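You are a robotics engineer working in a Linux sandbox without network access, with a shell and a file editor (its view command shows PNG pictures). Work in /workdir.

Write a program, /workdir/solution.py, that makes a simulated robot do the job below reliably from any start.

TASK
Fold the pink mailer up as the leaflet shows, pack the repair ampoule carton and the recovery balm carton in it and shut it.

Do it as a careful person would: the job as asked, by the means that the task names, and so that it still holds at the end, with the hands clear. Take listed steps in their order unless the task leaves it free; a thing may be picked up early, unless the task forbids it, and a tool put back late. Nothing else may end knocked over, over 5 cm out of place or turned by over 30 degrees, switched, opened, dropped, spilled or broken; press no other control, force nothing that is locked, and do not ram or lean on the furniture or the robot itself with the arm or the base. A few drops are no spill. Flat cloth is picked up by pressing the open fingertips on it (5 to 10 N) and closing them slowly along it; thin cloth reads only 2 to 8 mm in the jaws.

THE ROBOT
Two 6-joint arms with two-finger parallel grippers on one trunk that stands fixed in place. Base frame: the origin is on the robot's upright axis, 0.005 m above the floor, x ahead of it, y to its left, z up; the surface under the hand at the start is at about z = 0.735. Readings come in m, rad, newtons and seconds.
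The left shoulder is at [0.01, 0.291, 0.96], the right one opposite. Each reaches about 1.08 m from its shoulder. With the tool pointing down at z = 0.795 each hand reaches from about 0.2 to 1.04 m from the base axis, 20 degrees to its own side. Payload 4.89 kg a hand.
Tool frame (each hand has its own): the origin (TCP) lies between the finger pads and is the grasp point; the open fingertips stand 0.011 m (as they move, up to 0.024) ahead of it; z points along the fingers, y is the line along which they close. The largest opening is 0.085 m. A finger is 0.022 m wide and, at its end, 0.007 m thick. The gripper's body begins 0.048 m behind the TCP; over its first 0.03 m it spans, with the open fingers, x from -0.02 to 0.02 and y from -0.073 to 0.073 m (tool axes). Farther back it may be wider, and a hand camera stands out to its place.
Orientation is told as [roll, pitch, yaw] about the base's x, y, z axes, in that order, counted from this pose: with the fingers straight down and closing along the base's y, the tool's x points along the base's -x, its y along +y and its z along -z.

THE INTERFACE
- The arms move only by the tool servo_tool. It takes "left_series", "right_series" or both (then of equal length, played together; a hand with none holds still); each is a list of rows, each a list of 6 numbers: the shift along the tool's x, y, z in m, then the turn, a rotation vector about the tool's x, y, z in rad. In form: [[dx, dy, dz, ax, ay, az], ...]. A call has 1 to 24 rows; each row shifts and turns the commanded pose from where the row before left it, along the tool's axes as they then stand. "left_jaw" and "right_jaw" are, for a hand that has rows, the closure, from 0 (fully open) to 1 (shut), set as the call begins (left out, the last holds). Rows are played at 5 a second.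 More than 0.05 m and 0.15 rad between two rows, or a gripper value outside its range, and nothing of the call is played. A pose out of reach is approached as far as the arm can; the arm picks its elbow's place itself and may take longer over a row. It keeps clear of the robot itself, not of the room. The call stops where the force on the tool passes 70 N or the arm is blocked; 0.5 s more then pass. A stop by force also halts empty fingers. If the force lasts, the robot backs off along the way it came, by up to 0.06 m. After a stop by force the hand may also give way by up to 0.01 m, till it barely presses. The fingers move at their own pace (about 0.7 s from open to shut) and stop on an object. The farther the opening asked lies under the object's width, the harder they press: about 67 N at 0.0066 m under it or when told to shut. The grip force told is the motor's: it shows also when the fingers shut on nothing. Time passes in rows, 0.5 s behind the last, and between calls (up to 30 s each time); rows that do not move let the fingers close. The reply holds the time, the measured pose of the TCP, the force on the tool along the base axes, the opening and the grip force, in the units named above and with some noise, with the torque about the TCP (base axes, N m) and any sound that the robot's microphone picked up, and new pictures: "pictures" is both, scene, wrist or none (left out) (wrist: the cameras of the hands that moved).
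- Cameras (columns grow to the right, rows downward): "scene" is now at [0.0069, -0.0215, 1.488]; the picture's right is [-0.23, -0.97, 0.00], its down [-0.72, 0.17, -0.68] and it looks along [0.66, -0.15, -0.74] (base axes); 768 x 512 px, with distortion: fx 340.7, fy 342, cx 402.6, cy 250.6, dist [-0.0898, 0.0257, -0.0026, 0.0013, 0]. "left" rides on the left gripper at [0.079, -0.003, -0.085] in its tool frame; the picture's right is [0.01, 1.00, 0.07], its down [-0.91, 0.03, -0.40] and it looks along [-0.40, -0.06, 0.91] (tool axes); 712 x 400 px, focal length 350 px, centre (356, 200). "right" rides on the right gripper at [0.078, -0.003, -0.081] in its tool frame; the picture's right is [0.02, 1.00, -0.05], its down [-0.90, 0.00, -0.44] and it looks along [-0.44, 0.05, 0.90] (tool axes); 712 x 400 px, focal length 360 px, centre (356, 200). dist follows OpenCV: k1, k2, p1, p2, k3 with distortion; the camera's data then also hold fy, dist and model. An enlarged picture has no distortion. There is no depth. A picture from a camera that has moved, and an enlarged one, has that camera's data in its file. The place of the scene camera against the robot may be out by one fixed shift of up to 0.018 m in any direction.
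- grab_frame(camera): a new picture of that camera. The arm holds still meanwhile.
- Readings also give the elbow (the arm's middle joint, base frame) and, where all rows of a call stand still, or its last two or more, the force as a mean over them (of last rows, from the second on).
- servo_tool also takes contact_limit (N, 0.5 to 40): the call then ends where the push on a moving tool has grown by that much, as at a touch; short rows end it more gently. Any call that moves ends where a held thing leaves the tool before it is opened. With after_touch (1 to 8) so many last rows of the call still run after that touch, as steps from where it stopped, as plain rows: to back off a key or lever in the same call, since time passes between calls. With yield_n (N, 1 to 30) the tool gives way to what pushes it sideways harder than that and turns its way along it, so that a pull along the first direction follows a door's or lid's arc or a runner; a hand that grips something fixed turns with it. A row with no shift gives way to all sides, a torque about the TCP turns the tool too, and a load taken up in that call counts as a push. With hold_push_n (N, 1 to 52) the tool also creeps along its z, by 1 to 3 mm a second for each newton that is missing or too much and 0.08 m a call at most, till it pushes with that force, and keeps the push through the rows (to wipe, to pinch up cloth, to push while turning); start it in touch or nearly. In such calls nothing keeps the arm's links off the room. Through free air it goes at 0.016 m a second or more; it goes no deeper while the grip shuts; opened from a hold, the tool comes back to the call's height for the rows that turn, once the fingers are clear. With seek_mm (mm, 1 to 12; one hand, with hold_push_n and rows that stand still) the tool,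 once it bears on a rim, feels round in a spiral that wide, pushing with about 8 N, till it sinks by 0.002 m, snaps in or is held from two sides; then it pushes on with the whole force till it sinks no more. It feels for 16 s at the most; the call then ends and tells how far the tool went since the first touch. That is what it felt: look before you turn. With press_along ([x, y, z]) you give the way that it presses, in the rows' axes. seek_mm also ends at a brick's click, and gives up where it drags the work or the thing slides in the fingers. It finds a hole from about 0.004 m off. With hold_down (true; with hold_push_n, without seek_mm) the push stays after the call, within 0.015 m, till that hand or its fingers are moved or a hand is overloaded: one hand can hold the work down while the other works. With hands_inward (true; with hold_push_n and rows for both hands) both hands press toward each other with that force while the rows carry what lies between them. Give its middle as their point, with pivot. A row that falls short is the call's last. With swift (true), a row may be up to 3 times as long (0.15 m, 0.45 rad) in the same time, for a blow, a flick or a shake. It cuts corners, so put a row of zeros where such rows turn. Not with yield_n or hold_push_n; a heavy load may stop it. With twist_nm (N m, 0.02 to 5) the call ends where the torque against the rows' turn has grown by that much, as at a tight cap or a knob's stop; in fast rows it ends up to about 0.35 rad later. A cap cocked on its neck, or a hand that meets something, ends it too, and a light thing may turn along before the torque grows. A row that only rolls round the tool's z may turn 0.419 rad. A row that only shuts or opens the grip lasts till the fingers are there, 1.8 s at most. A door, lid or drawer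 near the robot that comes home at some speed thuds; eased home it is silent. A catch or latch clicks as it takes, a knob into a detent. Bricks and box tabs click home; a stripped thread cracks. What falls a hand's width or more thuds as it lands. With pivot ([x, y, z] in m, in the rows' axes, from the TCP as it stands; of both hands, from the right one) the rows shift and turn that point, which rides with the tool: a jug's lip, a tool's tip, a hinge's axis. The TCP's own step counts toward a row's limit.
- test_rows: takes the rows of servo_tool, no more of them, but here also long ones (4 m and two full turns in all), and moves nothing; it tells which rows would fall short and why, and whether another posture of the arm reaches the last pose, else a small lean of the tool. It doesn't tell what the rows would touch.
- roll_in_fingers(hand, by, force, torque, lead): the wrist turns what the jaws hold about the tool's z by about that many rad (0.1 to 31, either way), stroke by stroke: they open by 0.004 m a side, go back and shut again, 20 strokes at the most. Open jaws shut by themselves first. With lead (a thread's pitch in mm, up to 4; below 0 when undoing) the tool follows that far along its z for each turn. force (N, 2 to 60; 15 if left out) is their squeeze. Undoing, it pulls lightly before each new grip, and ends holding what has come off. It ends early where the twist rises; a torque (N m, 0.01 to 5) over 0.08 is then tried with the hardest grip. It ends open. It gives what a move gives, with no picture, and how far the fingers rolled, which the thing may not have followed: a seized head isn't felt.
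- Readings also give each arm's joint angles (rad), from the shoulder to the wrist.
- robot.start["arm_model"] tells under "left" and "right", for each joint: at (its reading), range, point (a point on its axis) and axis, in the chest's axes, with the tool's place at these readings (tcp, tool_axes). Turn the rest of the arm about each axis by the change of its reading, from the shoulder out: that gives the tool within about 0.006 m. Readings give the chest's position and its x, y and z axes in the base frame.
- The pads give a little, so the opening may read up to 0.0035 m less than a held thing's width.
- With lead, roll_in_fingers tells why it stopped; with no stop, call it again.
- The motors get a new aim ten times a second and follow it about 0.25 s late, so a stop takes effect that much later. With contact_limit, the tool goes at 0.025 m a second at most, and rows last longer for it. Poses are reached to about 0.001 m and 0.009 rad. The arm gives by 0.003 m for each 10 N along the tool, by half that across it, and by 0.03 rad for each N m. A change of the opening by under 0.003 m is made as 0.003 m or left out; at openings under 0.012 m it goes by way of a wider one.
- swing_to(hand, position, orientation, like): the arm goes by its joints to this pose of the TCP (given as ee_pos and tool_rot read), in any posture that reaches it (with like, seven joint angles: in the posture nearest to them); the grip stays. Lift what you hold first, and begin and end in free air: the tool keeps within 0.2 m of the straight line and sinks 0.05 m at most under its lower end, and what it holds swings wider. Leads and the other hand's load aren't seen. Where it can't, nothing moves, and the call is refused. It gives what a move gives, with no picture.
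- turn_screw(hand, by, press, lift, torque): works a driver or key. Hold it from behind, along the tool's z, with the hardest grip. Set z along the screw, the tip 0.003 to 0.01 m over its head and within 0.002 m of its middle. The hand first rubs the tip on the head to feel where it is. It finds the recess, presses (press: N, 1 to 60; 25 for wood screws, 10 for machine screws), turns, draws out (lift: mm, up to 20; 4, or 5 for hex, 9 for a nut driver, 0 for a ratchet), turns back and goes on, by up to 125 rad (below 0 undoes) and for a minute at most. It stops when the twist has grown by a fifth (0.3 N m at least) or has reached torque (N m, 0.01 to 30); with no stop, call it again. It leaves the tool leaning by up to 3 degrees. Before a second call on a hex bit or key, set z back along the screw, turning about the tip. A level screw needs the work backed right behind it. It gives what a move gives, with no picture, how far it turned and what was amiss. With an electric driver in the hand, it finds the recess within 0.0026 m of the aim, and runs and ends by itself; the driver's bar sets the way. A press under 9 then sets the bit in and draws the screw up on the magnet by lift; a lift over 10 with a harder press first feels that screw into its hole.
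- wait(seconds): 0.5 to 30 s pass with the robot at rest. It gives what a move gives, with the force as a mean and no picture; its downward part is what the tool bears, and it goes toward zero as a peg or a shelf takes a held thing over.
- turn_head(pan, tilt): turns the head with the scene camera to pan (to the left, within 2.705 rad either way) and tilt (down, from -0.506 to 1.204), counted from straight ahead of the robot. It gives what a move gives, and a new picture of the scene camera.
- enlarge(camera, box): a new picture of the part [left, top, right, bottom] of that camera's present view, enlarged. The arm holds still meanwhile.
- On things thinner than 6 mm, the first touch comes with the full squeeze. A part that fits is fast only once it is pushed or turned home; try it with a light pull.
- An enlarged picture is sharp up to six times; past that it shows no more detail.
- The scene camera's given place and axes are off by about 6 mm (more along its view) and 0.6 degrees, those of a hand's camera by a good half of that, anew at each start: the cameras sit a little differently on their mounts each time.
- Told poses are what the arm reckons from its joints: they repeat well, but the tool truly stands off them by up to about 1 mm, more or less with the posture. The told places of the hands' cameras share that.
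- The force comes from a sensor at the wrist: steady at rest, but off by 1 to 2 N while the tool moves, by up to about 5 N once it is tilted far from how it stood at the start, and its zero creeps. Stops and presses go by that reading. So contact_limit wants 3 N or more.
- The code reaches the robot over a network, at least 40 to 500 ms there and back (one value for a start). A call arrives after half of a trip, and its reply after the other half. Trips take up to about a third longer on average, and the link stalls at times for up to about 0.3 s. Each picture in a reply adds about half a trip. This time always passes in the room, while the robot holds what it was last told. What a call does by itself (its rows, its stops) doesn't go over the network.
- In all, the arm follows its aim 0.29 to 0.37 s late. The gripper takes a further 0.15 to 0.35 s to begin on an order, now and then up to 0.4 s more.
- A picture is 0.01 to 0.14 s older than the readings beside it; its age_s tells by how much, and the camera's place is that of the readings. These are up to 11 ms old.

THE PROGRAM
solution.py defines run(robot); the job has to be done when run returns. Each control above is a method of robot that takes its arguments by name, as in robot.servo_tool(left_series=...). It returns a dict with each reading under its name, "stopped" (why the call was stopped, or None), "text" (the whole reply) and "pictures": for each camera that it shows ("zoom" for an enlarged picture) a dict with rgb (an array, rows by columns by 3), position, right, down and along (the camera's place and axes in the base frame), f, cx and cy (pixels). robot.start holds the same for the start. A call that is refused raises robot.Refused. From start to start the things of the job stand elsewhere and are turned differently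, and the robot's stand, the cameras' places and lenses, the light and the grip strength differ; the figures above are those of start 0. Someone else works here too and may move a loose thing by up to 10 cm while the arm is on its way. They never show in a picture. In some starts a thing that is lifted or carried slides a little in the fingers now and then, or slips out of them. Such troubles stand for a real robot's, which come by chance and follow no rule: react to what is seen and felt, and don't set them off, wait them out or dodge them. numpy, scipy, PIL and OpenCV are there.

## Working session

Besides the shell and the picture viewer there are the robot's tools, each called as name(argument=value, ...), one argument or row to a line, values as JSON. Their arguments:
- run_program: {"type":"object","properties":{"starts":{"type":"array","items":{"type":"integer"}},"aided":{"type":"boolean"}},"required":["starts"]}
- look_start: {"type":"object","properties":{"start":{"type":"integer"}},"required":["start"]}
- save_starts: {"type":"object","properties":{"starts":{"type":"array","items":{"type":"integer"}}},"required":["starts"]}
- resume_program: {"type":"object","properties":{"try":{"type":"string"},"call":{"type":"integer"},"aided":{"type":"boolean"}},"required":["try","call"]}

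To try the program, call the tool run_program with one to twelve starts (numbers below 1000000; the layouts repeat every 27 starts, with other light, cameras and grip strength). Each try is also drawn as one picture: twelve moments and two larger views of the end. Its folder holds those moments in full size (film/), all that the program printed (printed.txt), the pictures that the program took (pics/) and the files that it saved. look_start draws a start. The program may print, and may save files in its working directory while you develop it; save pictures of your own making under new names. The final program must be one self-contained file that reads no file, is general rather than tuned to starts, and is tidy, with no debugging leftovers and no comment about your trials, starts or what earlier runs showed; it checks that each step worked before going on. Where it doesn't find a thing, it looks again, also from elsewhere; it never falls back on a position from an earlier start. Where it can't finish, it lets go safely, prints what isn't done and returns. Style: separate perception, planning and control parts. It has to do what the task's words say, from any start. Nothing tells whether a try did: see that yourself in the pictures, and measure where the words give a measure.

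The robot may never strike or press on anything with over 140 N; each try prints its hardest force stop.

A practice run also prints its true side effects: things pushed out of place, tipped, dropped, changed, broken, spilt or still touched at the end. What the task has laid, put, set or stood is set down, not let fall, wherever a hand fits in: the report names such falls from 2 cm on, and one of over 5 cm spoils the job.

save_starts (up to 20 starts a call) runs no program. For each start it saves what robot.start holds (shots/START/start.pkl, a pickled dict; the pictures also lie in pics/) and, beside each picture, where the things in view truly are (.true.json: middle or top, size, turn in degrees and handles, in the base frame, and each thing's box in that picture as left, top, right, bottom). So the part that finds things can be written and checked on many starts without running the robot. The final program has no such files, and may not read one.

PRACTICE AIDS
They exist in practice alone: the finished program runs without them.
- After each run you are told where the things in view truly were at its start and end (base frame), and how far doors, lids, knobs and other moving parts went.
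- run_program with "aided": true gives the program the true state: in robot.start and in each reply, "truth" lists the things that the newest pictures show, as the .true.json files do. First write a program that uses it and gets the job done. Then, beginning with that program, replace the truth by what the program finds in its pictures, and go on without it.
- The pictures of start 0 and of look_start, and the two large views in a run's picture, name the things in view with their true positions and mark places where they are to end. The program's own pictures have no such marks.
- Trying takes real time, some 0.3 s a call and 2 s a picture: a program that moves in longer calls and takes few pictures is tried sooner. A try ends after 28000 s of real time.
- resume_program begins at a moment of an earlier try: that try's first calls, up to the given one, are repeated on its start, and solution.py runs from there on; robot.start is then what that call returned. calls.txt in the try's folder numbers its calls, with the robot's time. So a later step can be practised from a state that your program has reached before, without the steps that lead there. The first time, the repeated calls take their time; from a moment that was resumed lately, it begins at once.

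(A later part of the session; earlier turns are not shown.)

```bash
cd /workdir/dev && cat src/a_geometry.py src/b_model.py src/b_perception.py
```

```text
import re
from collections import namedtuple
from contextlib import suppress
from functools import partial

import cv2
import numpy as np
from scipy import ndimage
from scipy.optimize import least_squares
from scipy.spatial.transform import Rotation

# ============================================================================
# Geometry
# ============================================================================

U, V, Z = np.eye(3)
LEFT, RIGHT = -1, 1
SIDES = (LEFT, RIGHT)
HAND = {LEFT: "left", RIGHT: "right"}


class Failure(Exception):
    """A step that could not be made to work."""


def both(value):
    return dict.fromkeys(SIDES, value)


def sin(degrees):
    return np.sin(np.radians(degrees))


def cos(degrees):
    return np.cos(np.radians(degrees))


def heading(vector):
    return np.degrees(np.arctan2(vector[1], vector[0]))


def wrap(degrees, period=360):
    return (degrees + period / 2) % period - period / 2


def shift(x=0.0, y=0.0, z=0.0):
    pose = np.eye(4)
    pose[:3, 3] = x, y, z
    return pose


def turn(axis, degrees, about=(0, 0, 0)):
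    pose = np.eye(4)
    pose[:3, :3] = cv2.Rodrigues(np.radians(degrees) * np.asarray(axis, float))[0]
    pose[:3, 3] = about - pose[:3, :3] @ about
    return pose


def apply(pose, points):
    return np.asarray(points, float) @ pose[:3, :3].T + pose[:3, 3]


def inverse(pose):
    return np.linalg.inv(pose)


def sweep(start, end, step=7.0):
    """Values from just after start up to end, at most step apart."""
    return np.linspace(start, end, int(np.ceil(abs(end - start) / step)) + 1)[1:]


# ============================================================================
# The mailer
# ============================================================================
# Its frame: the origin on the table under the floor's middle, u to the right, v towards the lid.

SKIN = 1.5                  # half the card's thickness
HALF_DEPTH = 54.0           # to the creases of the front and back walls
HALF_WIDTH = 90.7           # to the creases of the outer walls
WALL = 63.0
RIM = WALL + SKIN
LID = 105.0
EAR_CREASE = 87.5
WING_CREASE = 79.2
TUCK_REST = 54              # what the tuck flap keeps of its fold
TUCKED = 60                 # the lid's angle from which its tuck flap is behind the front wall

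Panel = namedtuple("Panel", "parent crease axis outline")


def cut_panels():
    """The flat blank: each panel with the panel it hangs on, its crease and its outline."""
    def panel(parent, crease, axis, outline, mirror=(1, 1)):
        flat = np.array([crease, *outline], float) * mirror
        points = np.column_stack([flat, np.full(len(flat), SKIN)])
        return Panel(parent, points[0], axis, points[1:])

    def whole(half):
        return half + [(-u, v) for u, v in reversed(half)]

    def strip(start, end, half):
        return [(start, -half), (end, -half), (end, half), (start, half)]

    wall = whole([(87.5, 54), (87.5, 117)])
    tuck = whole([(75.5, 222), (75.5, 259), (72.5, 269), (65.5, 276), (56, 278.5)])
    ear = [(87.5, 56.5), (137.5, 56.5), (137.5, 99.5), (112, 114), (87.5, 116)]
    wing = [(79.2, 118.5), (93, 122), (105, 129), (120, 143), (133.3, 164), (133.3, 196), (79.2, 215)]
    inner = [(160.7, -51), (221.5, -48), (221.5, 48), (160.7, 51)]
    panels = {
        "floor": panel(None, (0, 0), U, strip(-90.7, 90.7, 54)),
        "front": panel("floor", (0, 54), -U, wall, (1, -1)),
        "back": panel("floor", (0, 54), U, wall),
        "lid": panel("back", (0, 117), U, whole([(80.5, 117), (80.5, 222)])),
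        "tuck": panel("lid", (0, 222), U, tuck),
    }
    for side, name in HAND.items():
        axis, mirror = -side * V, (side, 1)
        panels.update({
            name + " front ear": panel("front", (87.5, 0), axis, ear, (side, -1)),
            name + " back ear": panel("back", (87.5, 0), axis, ear, mirror),
            name + " wing": panel("lid", (79.2, 0), axis, wing, mirror),
            name + " outer": panel("floor", (90.7, 0), axis, strip(90.7, 153.7, 55), mirror),
            name + " top": panel(name + " outer", (153.7, 0), axis, strip(153.7, 160.7, 51), mirror),
            name + " inner": panel(name + " top", (160.7, 0), axis, inner, mirror),
        })
    return panels


PANELS = cut_panels()


def faces(folds, eye=None):
    """The panels' outlines with the creases folded by these angles: in mid card, or as an eye sees them."""
    placed, outlines = {None: np.eye(4)}, []
    for name, panel in PANELS.items():
        placed[name] = placed[panel.parent] @ turn(panel.axis, folds.get(name, 0), panel.crease)
        towards = 0 if eye is None else np.sign(apply(inverse(placed[name]), eye)[2])
        outlines.append(apply(placed[name], panel.outline + towards * SKIN * Z))
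    return outlines


def with_lid_at(folds, lid):
    """The folds with the lid either sprung open or held down by its tuck flap inside the box."""
    return {**folds, "lid": lid, "tuck": TUCK_REST if lid < TUCKED else 179 - lid}


# ============================================================================
# Perception
# ============================================================================

class View:
    """A picture with its camera, in mm."""

    def __init__(self, picture, camera):
        self.camera = camera
        self.rgb = np.asarray(picture["rgb"], np.float32)
        self.told = shift(*1000 * np.array(picture["position"]))
        axes = np.column_stack([picture[axis] for axis in ("right", "down", "along")])
        self.told[:3, :3] = Rotation.from_matrix(axes).as_matrix()
        self.pose = self.told
        self.focal = np.array([picture["f"], picture.get("fy", picture["f"])])
        self.centre = np.array([picture["cx"], picture["cy"]]) - 0.5
        self.lens = picture.get("dist", (0, 0, 0, 0, 0))

    def mount(self, error):
        """Correct the told pose by a shift and a turn in the camera's own axes."""
        self.pose = self.told @ shift(*error[:3]) @ turn(error[3:], 1)
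        return self

    def project(self, points):
        local = apply(inverse(self.pose), points)
        x, y = np.moveaxis(local[..., :2] / np.maximum(local[..., 2:], 1), -1, 0)
        k1, k2, p1, p2, k3 = self.lens
        r2 = x * x + y * y
        gain = 1 + k1 * r2 + k2 * r2 ** 2 + k3 * r2 ** 3
        bent = (x * gain + 2 * p1 * x * y + p2 * (r2 + 2 * x * x),
                y * gain + p1 * (r2 + 2 * y * y) + 2 * p2 * x * y)
        return np.stack(bent, -1) * self.focal + self.centre

    def sample(self, points):
        """The colours at a grid of points; black outside the picture."""
        return cv2.remap(self.rgb, self.project(points).astype(np.float32), None, cv2.INTER_LINEAR)


def grid(frame, half_u, half_v, step):
    """Points on a frame's ground plane, in rows along u."""
    u, v = np.meshgrid(np.arange(-half_u, half_u + 1, step), np.arange(-half_v, half_v + 1, step))
    return apply(frame, np.dstack([u, v, 0 * u]))


def table_white(view, frame):
    """The colour of the bare table round a frame, which shows the light's cast."""
    colours = view.sample(grid(frame @ shift(y=120), 450, 240, 10)).reshape(-1, 3)
    colours = colours[colours.min(1) > 70]
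    if len(colours) < 20:
        return np.full(3, 200.0)
    ratio = colours[:, 0] / colours[:, 1]
    return np.median(colours[ratio < np.percentile(ratio, 20) + 0.06], axis=0)


def pinkness(view, frame):
    """Per pixel: about 0 on anything grey, 1 or more on the mailer."""
    white = table_white(view, frame)
    return (view.rgb[..., 0] - view.rgb[..., 1] * white[0] / white[1]) / 45


def fill(polygons, shape):
    mask = np.zeros(shape, np.uint8)
    for polygon in polygons:
        cv2.fillPoly(mask, [np.round(np.clip(polygon, -9999, 9999) * 16).astype(np.int32)], 1, shift=4)
    return mask


def pick(image, pixels):
    return cv2.remap(image, np.float32(pixels), None, cv2.INTER_LINEAR, borderMode=cv2.BORDER_REPLICATE)


def eye_in(view, frame):
    return apply(inverse(frame), view.pose[:3, 3])


class Overlay:
    """Compares the mailer's outline with the pink in a view, both thrown onto the table."""

    STEP = 4.0

    def __init__(self, view, frame, half=560):
        self.view, self.frame, self.half = view, frame, half
        points = grid(frame, half, half, self.STEP)
        pink = np.float32(np.clip(pinkness(view, frame), 0, 1))
        hidden = view.sample(points).max(-1) < 45
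        self.votes = np.float32(np.where(hidden, 0, 2 * pick(pink, view.project(points)) - 1))
        # A cut edge in front of other panels shows as a thin line without pink.
        self.scale = view.focal[0] / np.linalg.norm(eye_in(view, frame))
        seams = cv2.morphologyEx(pink, cv2.MORPH_BLACKHAT, np.ones((2 * int(3 * self.scale) + 1,) * 2))
        self.seams = np.maximum(seams - 0.15, 0)

    def shape(self, frame, folds):
        eye = eye_in(self.view, self.frame)
        outlines = [apply(inverse(self.frame) @ frame, face) for face in faces(folds, eye_in(self.view, frame))]
        thrown = [eye[:2] + (face - eye)[:, :2] * eye[2] / np.maximum(eye[2] - face[:, 2:], 20)
                  for face in outlines]
        return fill([(face + self.half) / self.STEP for face in thrown], self.votes.shape)

    def best_frame(self, frame, folds, yaws):
        found = []
        for yaw in yaws:
            shape = self.shape(frame @ turn(Z, yaw), folds)
            left, top, width, height = cv2.boundingRect(shape)
            stamp = np.float32(shape[top:top + height, left:left + width])
            _, score, _, place = cv2.minMaxLoc(cv2.matchTemplate(self.votes, stamp, cv2.TM_CCORR))
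            way = self.frame[:3, :2] @ (np.subtract(place, (left, top)) * self.STEP)
            found.append((score - 0.5 * abs(yaw), shift(*way) @ frame @ turn(Z, yaw)))
        return max(found, key=lambda item: item[0])[1]

    def match(self, frame, folds):
        edges = [np.int32(16 * self.view.project(apply(frame, face))) for face in faces(folds)]
        lines = cv2.polylines(np.zeros_like(self.seams), edges, True, 1, int(3 * self.scale + 1), shift=4)
        return (self.shape(frame, folds) * self.votes).sum() + 0.5 * (lines * self.seams).sum() / self.scale ** 2

    def best_fold(self, frame, folds, name):
        def score(angle):
            return self.match(frame, {**folds, name: angle}) - 0.3 * abs(angle - expected)

        expected = folds.get(name, 0)
        return max(np.arange(-9, np.clip(expected + 28, 76, 121), 3), key=score)

    def best_lid(self, frame, folds):
        states = [with_lid_at(folds, lid) for lid in range(0, 91, 2)]
        return max(states, key=lambda state: self.match(frame, state) + state["lid"])

    def agreement(self, frame, folds):
        """The share of the outline's inside that is pink, of what can be seen of it."""
        votes = self.votes[self.shape(frame, folds) > 0]
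        return (votes > 0).sum() / max((votes != 0).sum(), len(votes) / 2)


def edge_weights(spacing=5.0):
    """Matrices that make points along all panel edges, and their directions, from the corners."""
    corners = np.eye(sum(len(panel.outline) for panel in PANELS.values()))
    points, directions, first = [], [], 0
    for panel in PANELS.values():
        count = len(panel.outline)
        for here, there in zip(range(count), np.roll(range(count), -1)):
            length = np.linalg.norm(panel.outline[there] - panel.outline[here])
            along = (corners[first + there] - corners[first + here]) / length
            for distance in np.arange(3, length - 2, spacing):
                points.append(corners[first + here] + distance * along)
                directions.append(along)
        first += count
    return np.array(points), np.array(directions)


EDGE_POINTS, EDGE_DIRECTIONS = edge_weights()


def corners_in(view, frame, folds):
    return apply(frame, np.vstack(faces(folds, eye_in(view, frame))))


def edge_marks(view, pink, frame, folds, reach):
    """Pair points of the expected outline with the nearest end of the pink, within reach mm."""
    scale = view.focal[0] / np.linalg.norm(eye_in(view, frame))
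    corners = corners_in(view, frame, folds)
    pixels = view.project(EDGE_POINTS @ corners)
    normals = (view.project((EDGE_POINTS + EDGE_DIRECTIONS) @ corners) - pixels) @ [[0, 1], [-1, 0]]
    normals /= np.linalg.norm(normals, axis=1, keepdims=True) + 1e-9
    shape = fill([view.project(apply(frame, face)) for face in faces(folds, eye_in(view, frame))], pink.shape)
    aside = normals * max(4 * scale, 2)
    behind, ahead = pick(np.float32(shape), [pixels - aside, pixels + aside]).round()
    normals *= (behind - ahead)[:, None]
    offsets = np.linspace(-1.5, 1.5, 61) * max(reach * scale, 4)
    profiles = pick(np.clip(pink, 0, 1 if reach > 4 else 3), pixels[:, None] + offsets[:, None] * normals[:, None])
    drops = -ndimage.gaussian_filter1d(profiles, 4, order=1)[:, 10:-10] * 10
    peak = drops.argmax(1)
    good = (drops.max(1) > 0.25) & (peak > 0) & (peak < 40)
    found = pixels + offsets[10 + peak, None] * normals
    return EDGE_POINTS[good], found[good], normals[good] / scale


MOUNT_SPREAD = {"scene": [10.0] * 3 + [0.6] * 3, "left": [3.0] * 3 + [0.35] * 3, "right": [3.0] * 3 + [0.35] * 3}

Fit = namedtuple("Fit", "frame folds mounts misfit")


def fit_outline(views, frame, folds, loose=(), calibrate=False):
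    """Settle the mailer's place and its loose creases, or the cameras' mounts, on the seen edges."""
    cameras = sorted({view.camera for view in views}) if calibrate else []
    spread = np.concatenate([[50, 50, 20] + [3] * len(loose), *(MOUNT_SPREAD[name] for name in cameras)])
    pinks = [np.float32(pinkness(view, frame)) for view in views]

    def unpack(guess):
        guess = guess * spread
        mounts = dict(zip(cameras, guess[3 + len(loose):].reshape(-1, 6)))
        for view in views if calibrate else ():
            view.mount(mounts[view.camera])
        bent = {name: folds.get(name, 0) + more for name, more in zip(loose, guess[3:])}
        return frame @ shift(*guess[:2]) @ turn(Z, guess[2]), {**folds, **bent}, mounts

    def gaps(guess):
        place, angles, _ = unpack(guess)
        return np.concatenate([((view.project(weights @ corners_in(view, place, angles)) - found) * normals).sum(1)
                               for view, (weights, found, normals) in zip(views, marks)])

    def residuals(guess):
        gap = gaps(guess)
        return np.r_[gap / np.hypot(1, 3 * gap / reach), guess]

    guess = np.zeros(len(spread))
    for reach in (24, 16, 10, 6, 4) if calibrate else (12, 7, 4):
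        place, angles, _ = unpack(guess)
        marks = [edge_marks(view, pink, place, angles, reach) for view, pink in zip(views, pinks)]
        guess = least_squares(residuals, guess, max_nfev=15, ftol=1e-4).x
    left = np.abs(gaps(guess))
    return Fit(*unpack(guess), np.median(left) if len(left) > 30 * len(views) else np.inf)


def find_blank(view):
    """The rough place of the flat blank anywhere in front of the robot, or None."""
    ahead = shift(750, 0, 738) @ turn(Z, -90)
    overlay = Overlay(view, ahead, half=720)
    frame = overlay.best_frame(ahead, {}, range(-90, 91, 3))
    return frame if overlay.agreement(frame, {}) > 0.8 else None


def find_mailer(view, frame, folds, creases):
    """The fit of the partly folded mailer near its last place, with these creases sought anew; or None."""
    overlay = Overlay(view, frame)
    states = [with_lid_at(folds, lid) for lid in (5, 35, 70, 90)] if folds.get("lid", 0) > 15 else [dict(folds)]
    frame, folds = max(((overlay.best_frame(frame, state, range(-40, 41, 4)), state) for state in states),
                       key=lambda found: overlay.match(*found))
    for yaws in (range(-4, 5, 2), None):
        for name in creases:
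            folds[name] = overlay.best_fold(frame, folds, name)
        frame = overlay.best_frame(frame, folds, yaws) if yaws else frame
    springy = [name for name in ("left outer", "right outer", "back") if 15 < folds.get(name, 0) < 80]
    if folds.get("back", 0) > 15:
        springy += ["lid", "tuck", "left wing", "right wing"]
    fit = fit_outline([view], frame, folds, sorted({*creases, *springy}))
    return fit if fit.misfit < 1.5 and overlay.agreement(fit.frame, fit.folds) > 0.6 else None


def find_table_edge(views, frame):
    """The frame on the table's front edge nearest to frame, its v into the table; or None."""
    depth, found = 280, []
    for yaw in np.arange(-125, -55, 0.5):
        across = shift(*frame[:3, 3]) @ turn(Z, yaw) @ shift(y=-depth / 2)
        points = grid(across, 300, depth / 2, 1)[:, ::10]
        light = np.hstack([view.sample(points).mean(-1) for view in views])
        rises = np.clip(light[2:] - light[:-2], 0, 60) * (np.roll(light, 4, axis=0)[1:-1] > 0)
        strength = rises.mean(1)
        found.append((strength.max(), across @ shift(y=strength.argmax() + 1 - depth / 2)))
    strength, edge = max(found, key=lambda item: item[0])
    return edge if strength > 8 else None


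def purple(red, green, blue):
    return np.minimum(red, blue) - green - 1.5 * np.maximum(red - blue, 0)


def light_green(red, green, blue):
    return green - np.maximum(red, blue)


CARTONS = {"repair ampoule carton": purple, "recovery balm carton": light_green}
CARTON_HEIGHT = 19.0
NEARBY, WHOLE_TABLE = (170, 170), (700, 450)

Carton = namedtuple("Carton", "frame width length")


def tint_at(view, frame, points, colour):
    return colour(*np.moveaxis(view.sample(points) / table_white(view, frame), -1, 0))


def find_carton(view, frame, colour, half=WHOLE_TABLE):
    """The largest patch of a carton's colour round a frame, as a box with its length along v; or None."""
    step = 0.5 if half == NEARBY else 2.0
    points = grid(frame @ shift(z=CARTON_HEIGHT), *half, step)
    tint = cv2.GaussianBlur(tint_at(view, frame, points, colour), (0, 0), 1 / step)
    broad = cv2.blur(np.clip(tint, -0.05, 0.2), (int(30 / step),) * 2)
    if broad.max() < 0.03:
        return None
    mask = np.uint8(tint > 0.55 * broad.max())
    mask = cv2.morphologyEx(mask, cv2.MORPH_OPEN, np.ones((int(3 / step),) * 2))
    bridge = cv2.getStructuringElement(cv2.MORPH_ELLIPSE, (int(16 / step) + 1,) * 2)
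    labels = ndimage.label(cv2.dilate(mask, bridge))[0]
    patch = points[(labels == labels.flat[broad.argmax()]) & (mask > 0)]
    if len(patch) * step ** 2 < 500:
        return None
    _, sides, yaw = cv2.minAreaRect(np.float32(patch[:, :2]))
    yaw = wrap(yaw + 90 * (sides[0] > sides[1]) + 90, 180) - 90
    below = shift(*view.pose[:2, 3], frame[2, 3]) @ turn(Z, yaw)
    local = apply(inverse(below), patch)[:, :2]
    low, high = local.min(0), local.max(0)
    # A side that faces the camera is seen down to its foot on the table.
    foot = 1 / (1 - CARTON_HEIGHT / eye_in(view, frame)[2])
    low, high = np.where(low > 0, low * foot, low), np.where(high < 0, high * foot, high)
    width, length = high - low
    if not (14 < width < 62 and 55 < length < 120):
        return None
    return Carton(below @ shift(*(low + high) / 2), width, length)


def measure_across(view, carton, colour):
    """The carton with its sides put where its colour ends most sharply, as seen from right above."""
    step, half = 0.2, carton.width / 2 + 6
    points = grid(carton.frame @ shift(z=CARTON_HEIGHT), half, 0.35 * carton.length, step)
    rise = ndimage.gaussian_filter1d(tint_at(view, carton.frame, points, colour).mean(0), 4, order=1)
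    left, right = step * rise.argmax() - half, step * rise.argmin() - half
    return Carton(carton.frame @ shift((left + right) / 2), right - left, carton.length)


def coincide(carton, other, tolerance):
    """Whether another sighting agrees on the carton's near half; glare may hide the far end."""
    if other is None:
        return False
    first, second = (apply(sight.frame @ shift(y=-sight.length / 2), [ORIGIN, 50 * V]) for sight in (carton, other))
    return np.abs(first - second).max() < tolerance


def shows_inside(view, frame, colour):
    """Whether a carton's colour is seen on the box's floor."""
    points = grid(frame @ shift(z=CARTON_HEIGHT), 80, 50, 2)
    return (cv2.blur(tint_at(view, frame, points, colour), (3, 3)) > 0.03).sum() > 100


class Eyes:
    """Takes pictures and applies what is known of the cameras' mounts."""

    def __init__(self, robot):
        self.robot = robot
        self.mounts = {name: np.zeros(6) for name in MOUNT_SPREAD}
        self.scene = View(robot.start["pictures"]["scene"], "scene")

    def grab(self, camera):
        picture = self.robot.grab_frame(camera=camera)["pictures"][camera]
        return View(picture, camera).mount(self.mounts[camera])

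    def turn_head(self, pan, tilt):
        self.scene = View(self.robot.turn_head(pan=pan, tilt=tilt)["pictures"]["scene"], "scene")

    def zoom(self, points):
        """An enlarged picture of the scene camera that takes in these points."""
        pixels = self.scene.mount(self.mounts["scene"]).project(points)
        whole = np.array(self.scene.rgb.shape[1::-1])
        half = whole / 2 * np.clip(((np.ptp(pixels, axis=0) + 24) / whole).max(), 1 / 6, 0.9)
        middle = np.clip((pixels.min(0) + pixels.max(0)) / 2, half, whole - half)
        box = [int(edge) for edge in (*middle - half, *middle + half)]
        picture = self.robot.enlarge(camera="scene", box=box)["pictures"]["zoom"]
        return View(picture, "scene").mount(self.mounts["scene"])
```

```bash
cd /workdir/dev && cat src/c_planning.py src/d_control.py
```

```text
# ============================================================================
# Planning
# ============================================================================
# Poses of the tool in the mailer's frame, written for the right hand and mirrored for the left.

OPEN, SHUT = 85.0, 0.0
ORIGIN, TIP, HEEL, TOE = (0, 0, 0), (0, 0, 24), (-11, 0, 24), (11, 0, 24)
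PAD = 6.5


def finger_reach(opening):
    """How far the fingertips stand ahead of the tool's origin."""
    return np.sqrt(57.49 ** 2 - (opening / 2 - 5.7) ** 2) - 33.1


def tool(out=0.0, front=0.0, spin=90.0):
    """An attitude: pointing down, with the camera spun from the robot's side (0) to the other
    hand's (90), then leaning out to the hand's own side and to the front."""
    down = np.eye(4)
    down[:3, :3] = np.column_stack([-V, -U, -Z])
    return turn(U, front) @ turn(V, out) @ turn(Z, -spin) @ down


def put(point, attitude, tip):
    """The pose with that attitude whose own point tip lies at point."""
    return shift(*point) @ attitude @ shift(*-np.asarray(tip, float))


def touch(point, normal, attitude):
    """The pose in which the shut fingertips touch a surface at that point."""
    facing = attitude[:3, :3].T @ normal
    half = np.array([TOE[0], PAD])
    contact = -half * np.clip(facing[:2] / 0.3, -1, 1)
    overlap = half @ np.abs(facing[:2]) + contact @ facing[:2]
    return put(point + overlap * normal, attitude, (*contact, TIP[2]))


def for_hand(side, pose):
    return np.diag([side, 1, 1, 1]) @ pose @ np.diag([1, side, 1, 1])


def arc(pose_at, *angles, step=7.0):
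    """The poses along a fold that runs through these angles."""
    return [pose_at(angle) for start, end in zip(angles, angles[1:]) for angle in sweep(start, end, step)]


SHOULDER = np.array([60.0, -420.0, 960.0])
HAND_LENGTH, WRIST_OFFSET, WRIST_LINK, LONGEST_STRETCH = 242.0, 134.0, 100.0, 805.0


def stretch(side, pose):
    """How far a pose in the base frame takes the forearm's end from the shoulder."""
    wrist = pose[:3, 3] - HAND_LENGTH * pose[:3, 2] - SHOULDER * (1, side, 1)
    azimuth = heading(wrist) - side * np.degrees(np.arcsin(min(1, WRIST_OFFSET / np.hypot(*wrist[:2]))))
    plane = np.array([(cos(azimuth), sin(azimuth), 0), Z])
    ahead, up = plane @ pose[:3, 2]
    return np.linalg.norm(plane @ wrist - WRIST_LINK * np.array([-up, ahead]) / np.hypot(ahead, up))


def within_reach(side, pose, spare=0.0):
    """The pose, leaned about the fingertips towards the robot as far as the arm needs it."""
    axis = np.cross(pose[:3, 2], (1, 0, 0))
    for lean in range(40):
        leaned = turn(axis / np.linalg.norm(axis), lean, apply(pose, TIP)) @ pose
        if stretch(side, leaned) + spare < LONGEST_STRETCH:
            break
    return leaned


PARKED = put((300, -60, 180), tool(15, spin=0), TIP)
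OVERVIEW = put((150, -60, 310), tool(15, spin=0), TIP)
SIDE_VIEW = put((210, 60, 270), tool(45), TIP)
LID_VIEW = put((210, 0, 110), tool(70), TIP)
LOOKOUTS = (PARKED, shift(20, 110, 60) @ PARKED, OVERVIEW, shift(120, 0, 80) @ PARKED)


# --- Sliding the blank until its front wall overhangs the table

EDGE_DISTANCE = 70.0


def on_side_flap(height):
    return put((125, 0, height), tool(20), HEEL)


def work_place(edge, obstacles):
    """The place on the table's edge, and a later turn, that leave room for the hands and suit both arms."""
    def cost(choice):
        place = choice[0] @ turn(Z, choice[1])
        spots = [apply(inverse(place), obstacle) for obstacle in obstacles]
        crowding = [np.interp(v, (70, 150, 300), (345, 270, 220)) - abs(u) for u, v, _ in spots]
        straining = [stretch(side, place @ for_hand(side, farthest)) - LONGEST_STRETCH for side in SIDES]
        return np.sum(np.square([*np.maximum(crowding + straining, 0), 0.08 * place[1, 3], 0.5 * choice[1]]))

    farthest = shift(70, 20) @ behind_wing(-25)
    places = [edge @ shift(along, EDGE_DISTANCE) for along in range(-150, 151, 10)]
    return min(((place, yaw) for place in places for yaw in range(-15, 16, 3)), key=cost)


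# --- Back wall

FROM_FRONT = turn(Z, 15) @ tool(front=60, spin=0)


def on_overhang(height):
    return put((30, -104, height), FROM_FRONT, TOE)


def on_floor(height):
    return put((-10, -20, height), FROM_FRONT, TOE)


def under_tuck(angle):
    """Beyond the wing the blank rests on the fingertip alone, too flat to slide off the table."""
    raised = turn(U, angle, (0, HALF_DEPTH, SKIN))
    return touch(apply(raised, (48, 246, 0)), -raised[:3, 2], tool(64))


# --- Front wall, by which the mailer is also held

WALL_GAP = 30.0
FRONT_WALL_REST = 58        # the most that it keeps of its fold when let go


def on_floor_from_side(height):
    return put((10, -10, height), tool(30, spin=0), (0, -PAD, TIP[2]))


def under_front_wall(angle):
    point = apply(turn(U, -angle, (0, -HALF_DEPTH, SKIN)), (25, -104, 0))
    return put(point, turn(Z, 30) @ tool(front=45, spin=0), HEEL)


def on_front_wall(angle=90.0, radius=59.0):
    upright = put((45, -HALF_DEPTH, SKIN + radius), tool(50), ORIGIN)
    return turn(U, 90 - angle, (0, -HALF_DEPTH, SKIN)) @ upright


# --- Ears

FRONT, BACK = -1, 1
EARS_GAP = 26.0


def behind_ear(end, wall, angle, radius=38.0):
    """The hand swerves as the ear nears its wall, so that the knuckles clear that wall."""
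    outside = 11 * cos(angle) - radius * sin(angle)
    height = max(24, (23 + outside * cos(wall)) / sin(wall))
    upright = (EAR_CREASE + radius * cos(angle) + SKIN * sin(angle), end * (HALF_DEPTH + outside), height)
    point = apply(turn(U, end * (wall - 90), (0, end * HALF_DEPTH, SKIN)), upright)
    return put(point, turn(Z, -end * np.interp(angle, (70, 150), (0, 27))) @ tool(45), TOE)


def on_ears(back_ear, back_wall, radius=61.0):
    """One fingertip on each ear of a side; the back one draws its ear and the back wall upright."""
    angle = back_wall - np.interp(back_wall, (70, 90), (53, 56.5))
    point = (np.interp(back_wall, (70, 78, 90), (EAR_CREASE + 30 * cos(back_ear), 87, 85)),
             HALF_DEPTH - radius * sin(angle), SKIN + radius * cos(angle))
    return put(point, tool(15), (0, EARS_GAP / 2 + PAD, finger_reach(EARS_GAP)))


# --- Side walls

LOWER_PAD, UPPER_NAIL = (0, -OPEN / 2, finger_reach(OPEN)), (0, PAD, TIP[2])


def scoop(u, height, blade=LOWER_PAD):
    """A fingertip as a shovel: the lower one of the open hand, or the upper one of the shut hand."""
    return put((u, 0, height), tool(45, spin=0), blade)


def under_side_flap(angle, radius=112.0, blade=LOWER_PAD):
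    return scoop(HALF_WIDTH + radius * cos(angle) + SKIN * sin(angle), SKIN + radius * sin(angle), blade)


ROLL_GAP = 48.0
PINCHES = ((29, 24, 0), (26, 15, 0), (20, 15, 1), (14.2, 20, 2), (11.1, 24, -1), (8, 24, -1))


def over_wall_top(angle):
    """The inner finger pushes nearly end on, as an open finger curls under a load on its back."""
    radius = np.interp(angle, (0, 60, 110), (47, 42, 34))
    point = (HALF_WIDTH - 7 * sin(angle / 2) - radius * sin(angle) + 8.5 * cos(angle), 0,
             RIM + 7 * cos(angle / 2) + radius * cos(angle) + 8.5 * sin(angle))
    return put(point, tool(np.clip(85 - angle, 0, 50), spin=0), (0, ROLL_GAP / 2 + 5, finger_reach(ROLL_GAP) - 5))


def astride_side_wall(gap, height, lean):
    """The outer finger lies against the outer wall while the inner one closes in."""
    return put((HALF_WIDTH + 2, 0, height), tool(lean, spin=0), (0, -gap / 2, finger_reach(gap)))


def on_wall_top(height):
    return put((84, 0, height), tool(spin=0), TIP)


# --- Cartons (in the carton's frame, the same for both hands)

CARTON_VIEW = put((0, 30, 110), tool(spin=0), TIP)


def carton_grip(carton):
    return put((0, -14, 5), tool(spin=0), (0, 0, finger_reach(carton.width)))


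def berth(side, carton, push, height):
    """A carton's place against the back wall, rolled so that the knuckles clear the side wall."""
    place = shift(side * 35, HALF_DEPTH - SKIN - carton.length / 2 + push, height)
    return place @ turn(V, -side * 13, (-side * carton.width / 2, 0, 0))


# --- Lid

WING_GAP, WING_PINCH = 70.0, 10.0
TUCK_GAP, TUCK_PINCH = 42.0, 34.0


def on_lid_side(back=0.0):
    return put((57, HALF_DEPTH, 128), tool(55), TIP) @ shift(z=-back)


def behind_wing(angle):
    point = (WING_CREASE + 40 * cos(angle) + 6 * sin(angle), HALF_DEPTH - 40 * sin(angle) + 6 * cos(angle), RIM + 50)
    return put(point, tool(65), (0, -WING_GAP / 2 - 3, finger_reach(WING_GAP) - 4))


def astride_lid(gap):
    return put((48, HALF_DEPTH + SKIN, RIM + 50), tool(65), (0, gap / 2, finger_reach(gap) - 4))


def along_lid(lean):
    return np.array([0, -sin(lean), cos(lean)])


def off_lid(lean):
    return np.array([0, cos(lean), sin(lean)])


def lid_point(lid, radius):
    return (0, HALF_DEPTH, RIM) + radius * along_lid(lid)


def on_tuck(tuck):
    return touch(lid_point(0, LID) + 45 * along_lid(tuck) + SKIN * off_lid(tuck), off_lid(tuck), tool(55, spin=0))


def behind_box(gap):
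    return touch((55, HALF_DEPTH + SKIN + gap, 38), V, turn(Z, 10) @ tool(62, spin=0))


def astride_tuck(lid, front=0.0):
    """One fingertip on the lid. Leaning with the lid, the other folds the tuck flap just enough to pass
    the front wall: it has to stay springy, as that is what keeps the lid shut."""
    point = lid_point(lid, 92.5) + SKIN * off_lid(lid) - 30 * U
    return put(point, tool(30, front), (HEEL[0], TUCK_PINCH / 2, finger_reach(TUCK_PINCH)))


def over_tuck(lid, height):
    return shift(*height * along_lid(lid) + 2 * off_lid(lid)) @ astride_tuck(lid, lid)


def beside_box(gap, tilt=0.0):
    level = touch((HALF_WIDTH + SKIN + gap, -38, 40), U, tool(60, 14))
    return turn(U, -tilt, (0, HALF_DEPTH + SKIN, 0)) @ level


def clear_of_edge(frame, edge, margin=18.0):
    corners = apply(inverse(edge) @ frame, PANELS["floor"].outline)
    return shift(*edge[:3, 1] * max(0, margin - corners[:, 1].min())) @ frame


# ============================================================================
# Control
# ============================================================================

TOOL_AT_ZERO = np.diag([-1.0, 1.0, -1.0])
MAX_ROWS = 24


class Arms:
    """Moves both hands through poses in the base frame and keeps the newest readings."""

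    def __init__(self, robot):
        self.robot = robot
        self.reading = robot.start
        self.aim = {side: self.pose(side) for side in SIDES}
        self.clicks = 0

    def pose(self, side):
        pose = shift(*1000 * np.array(self.reading[HAND[side] + "_ee_pos"]))
        told = Rotation.from_euler("xyz", self.reading[HAND[side] + "_tool_rot"])
        pose[:3, :3] = told.as_matrix() @ TOOL_AT_ZERO
        return pose

    def force(self, side):
        return np.array(self.reading[HAND[side] + "_force"])

    def opening(self, side):
        return 1000 * self.reading[HAND[side] + "_width"]

    def squeeze(self, side):
        return self.reading[HAND[side] + "_grasp_force"]

    def move(self, paths, jaws=None, step=45.0, rest=0, carrying=False, **options):
        """Play one pose or a list of poses per hand, at most step mm a row; jaws are openings in mm.

        Returns False if a touch that was asked for ended the move.
        """
        jaws = jaws or {}
        tracks = self._interpolate({**{side: self.aim[side] for side in jaws}, **paths}, step, rest)
        while len(next(iter(tracks.values()))) > 1:
            order = {HAND[side] + "_series": self._rows(track[:MAX_ROWS + 1]) for side, track in tracks.items()}
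            order.update({HAND[side] + "_jaw": float(1 - gap / OPEN) for side, gap in jaws.items()})
            self.reading = self.robot.servo_tool(**order, **options)
            stop, text = self.reading["stopped"], self.reading["text"]
            self.clicks += "".join(re.findall("heard:.*", text)).count("click")
            if stop:
                row = int(re.search(r"row (\d+)", stop + " row 1").group(1))
                ahead = {**self.aim, **{side: track[min(row, len(track) - 1):] for side, track in tracks.items()}}
                self.aim = {side: self.pose(side) for side in SIDES}
                if "contact_limit" in options and "changed" in stop:
                    return False
                if carrying or "left the tool" not in stop:
                    raise Failure("a move " + stop)
                # Card that springs away from the pads also counts as having left the tool.
                tracks = self._interpolate(ahead, step, rest)
                continue
            for side, track in tracks.items():
                tracks[side] = track = track[min(MAX_ROWS, len(track) - 1):]
                self.aim[side] = self.pose(side) if HAND[side] + " hand out of reach" in text else track[0]
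            for side, track in tracks.items():
                if np.linalg.norm(track[0][:3, 3] - self.aim[side][:3, 3]) > 30:
                    raise Failure(f"the {HAND[side]} hand cannot reach its place")
                track[0] = self.aim[side]
        return True

    def _interpolate(self, paths, step, rest):
        paths = {side: [within_reach(side, pose) for pose in np.reshape(path, (-1, 4, 4))]
                 for side, path in paths.items()}
        tracks = {side: [self.aim[side]] for side in paths}
        for index in range(max(map(len, paths.values()))):
            legs, count = {}, 1
            for side, path in paths.items():
                leg = inverse(tracks[side][-1]) @ path[min(index, len(path) - 1)]
                spin = Rotation.from_matrix(leg[:3, :3]).as_rotvec(degrees=True)
                legs[side] = tracks[side][-1], leg[:3, 3], spin
                size = max(np.linalg.norm(leg[:3, 3]) / step, np.linalg.norm(spin) / 8)
                count = max(count, int(np.ceil(size - 1e-6)))
            for side, (start, way, spin) in legs.items():
                tracks[side] += [start @ shift(*way * part) @ turn(spin, part)
                                 for part in np.arange(1, count + 1) / count]
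        return {side: track + track[-1:] * rest for side, track in tracks.items()}

    @staticmethod
    def _rows(track):
        legs = [inverse(before) @ after for before, after in zip(track, track[1:])]
        return [np.r_[leg[:3, 3] / 1000, Rotation.from_matrix(leg[:3, :3]).as_rotvec()].round(7).tolist()
                for leg in legs]

    def set_jaws(self, jaws, rest=0):
        self.move({}, jaws, rest=rest)

    def grip_gently(self, side, width):
        """Close on a frail thing of known width, and farther only while the squeeze is too light."""
        for more in (5.5, 2.0, -2.9, -6.1, -9.3):
            self.set_jaws({side: width + more}, rest=2)
            if self.squeeze(side) > 6:
                return True
        return False

    def lift(self, sides, height, **options):
        return self.move({side: shift(z=height) @ self.aim[side] for side in sides}, **options)

    def press_down(self, sides, force):
        """From 4 mm above a surface, press on it with that force and with none along it."""
        self.lift(sides, 0, rest=2)
        zero = {side: self.force(side) for side in sides}
        self.lift(sides, -6.5, step=2.5, rest=2)
        for _ in range(5):
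            goals = {}
            for side in sides:
                felt = self.force(side) - zero[side]
                if abs(felt[2] - force) > 0.15 * force or np.hypot(*felt[:2]) > 1.5:
                    along = felt[:2] * force / max(felt[2], force / 4)
                    goals[side] = shift(*0.25 * along, 0.4 * (felt[2] - force)) @ self.aim[side]
            if not goals:
                return
            self.move(goals, step=3, rest=2)
```

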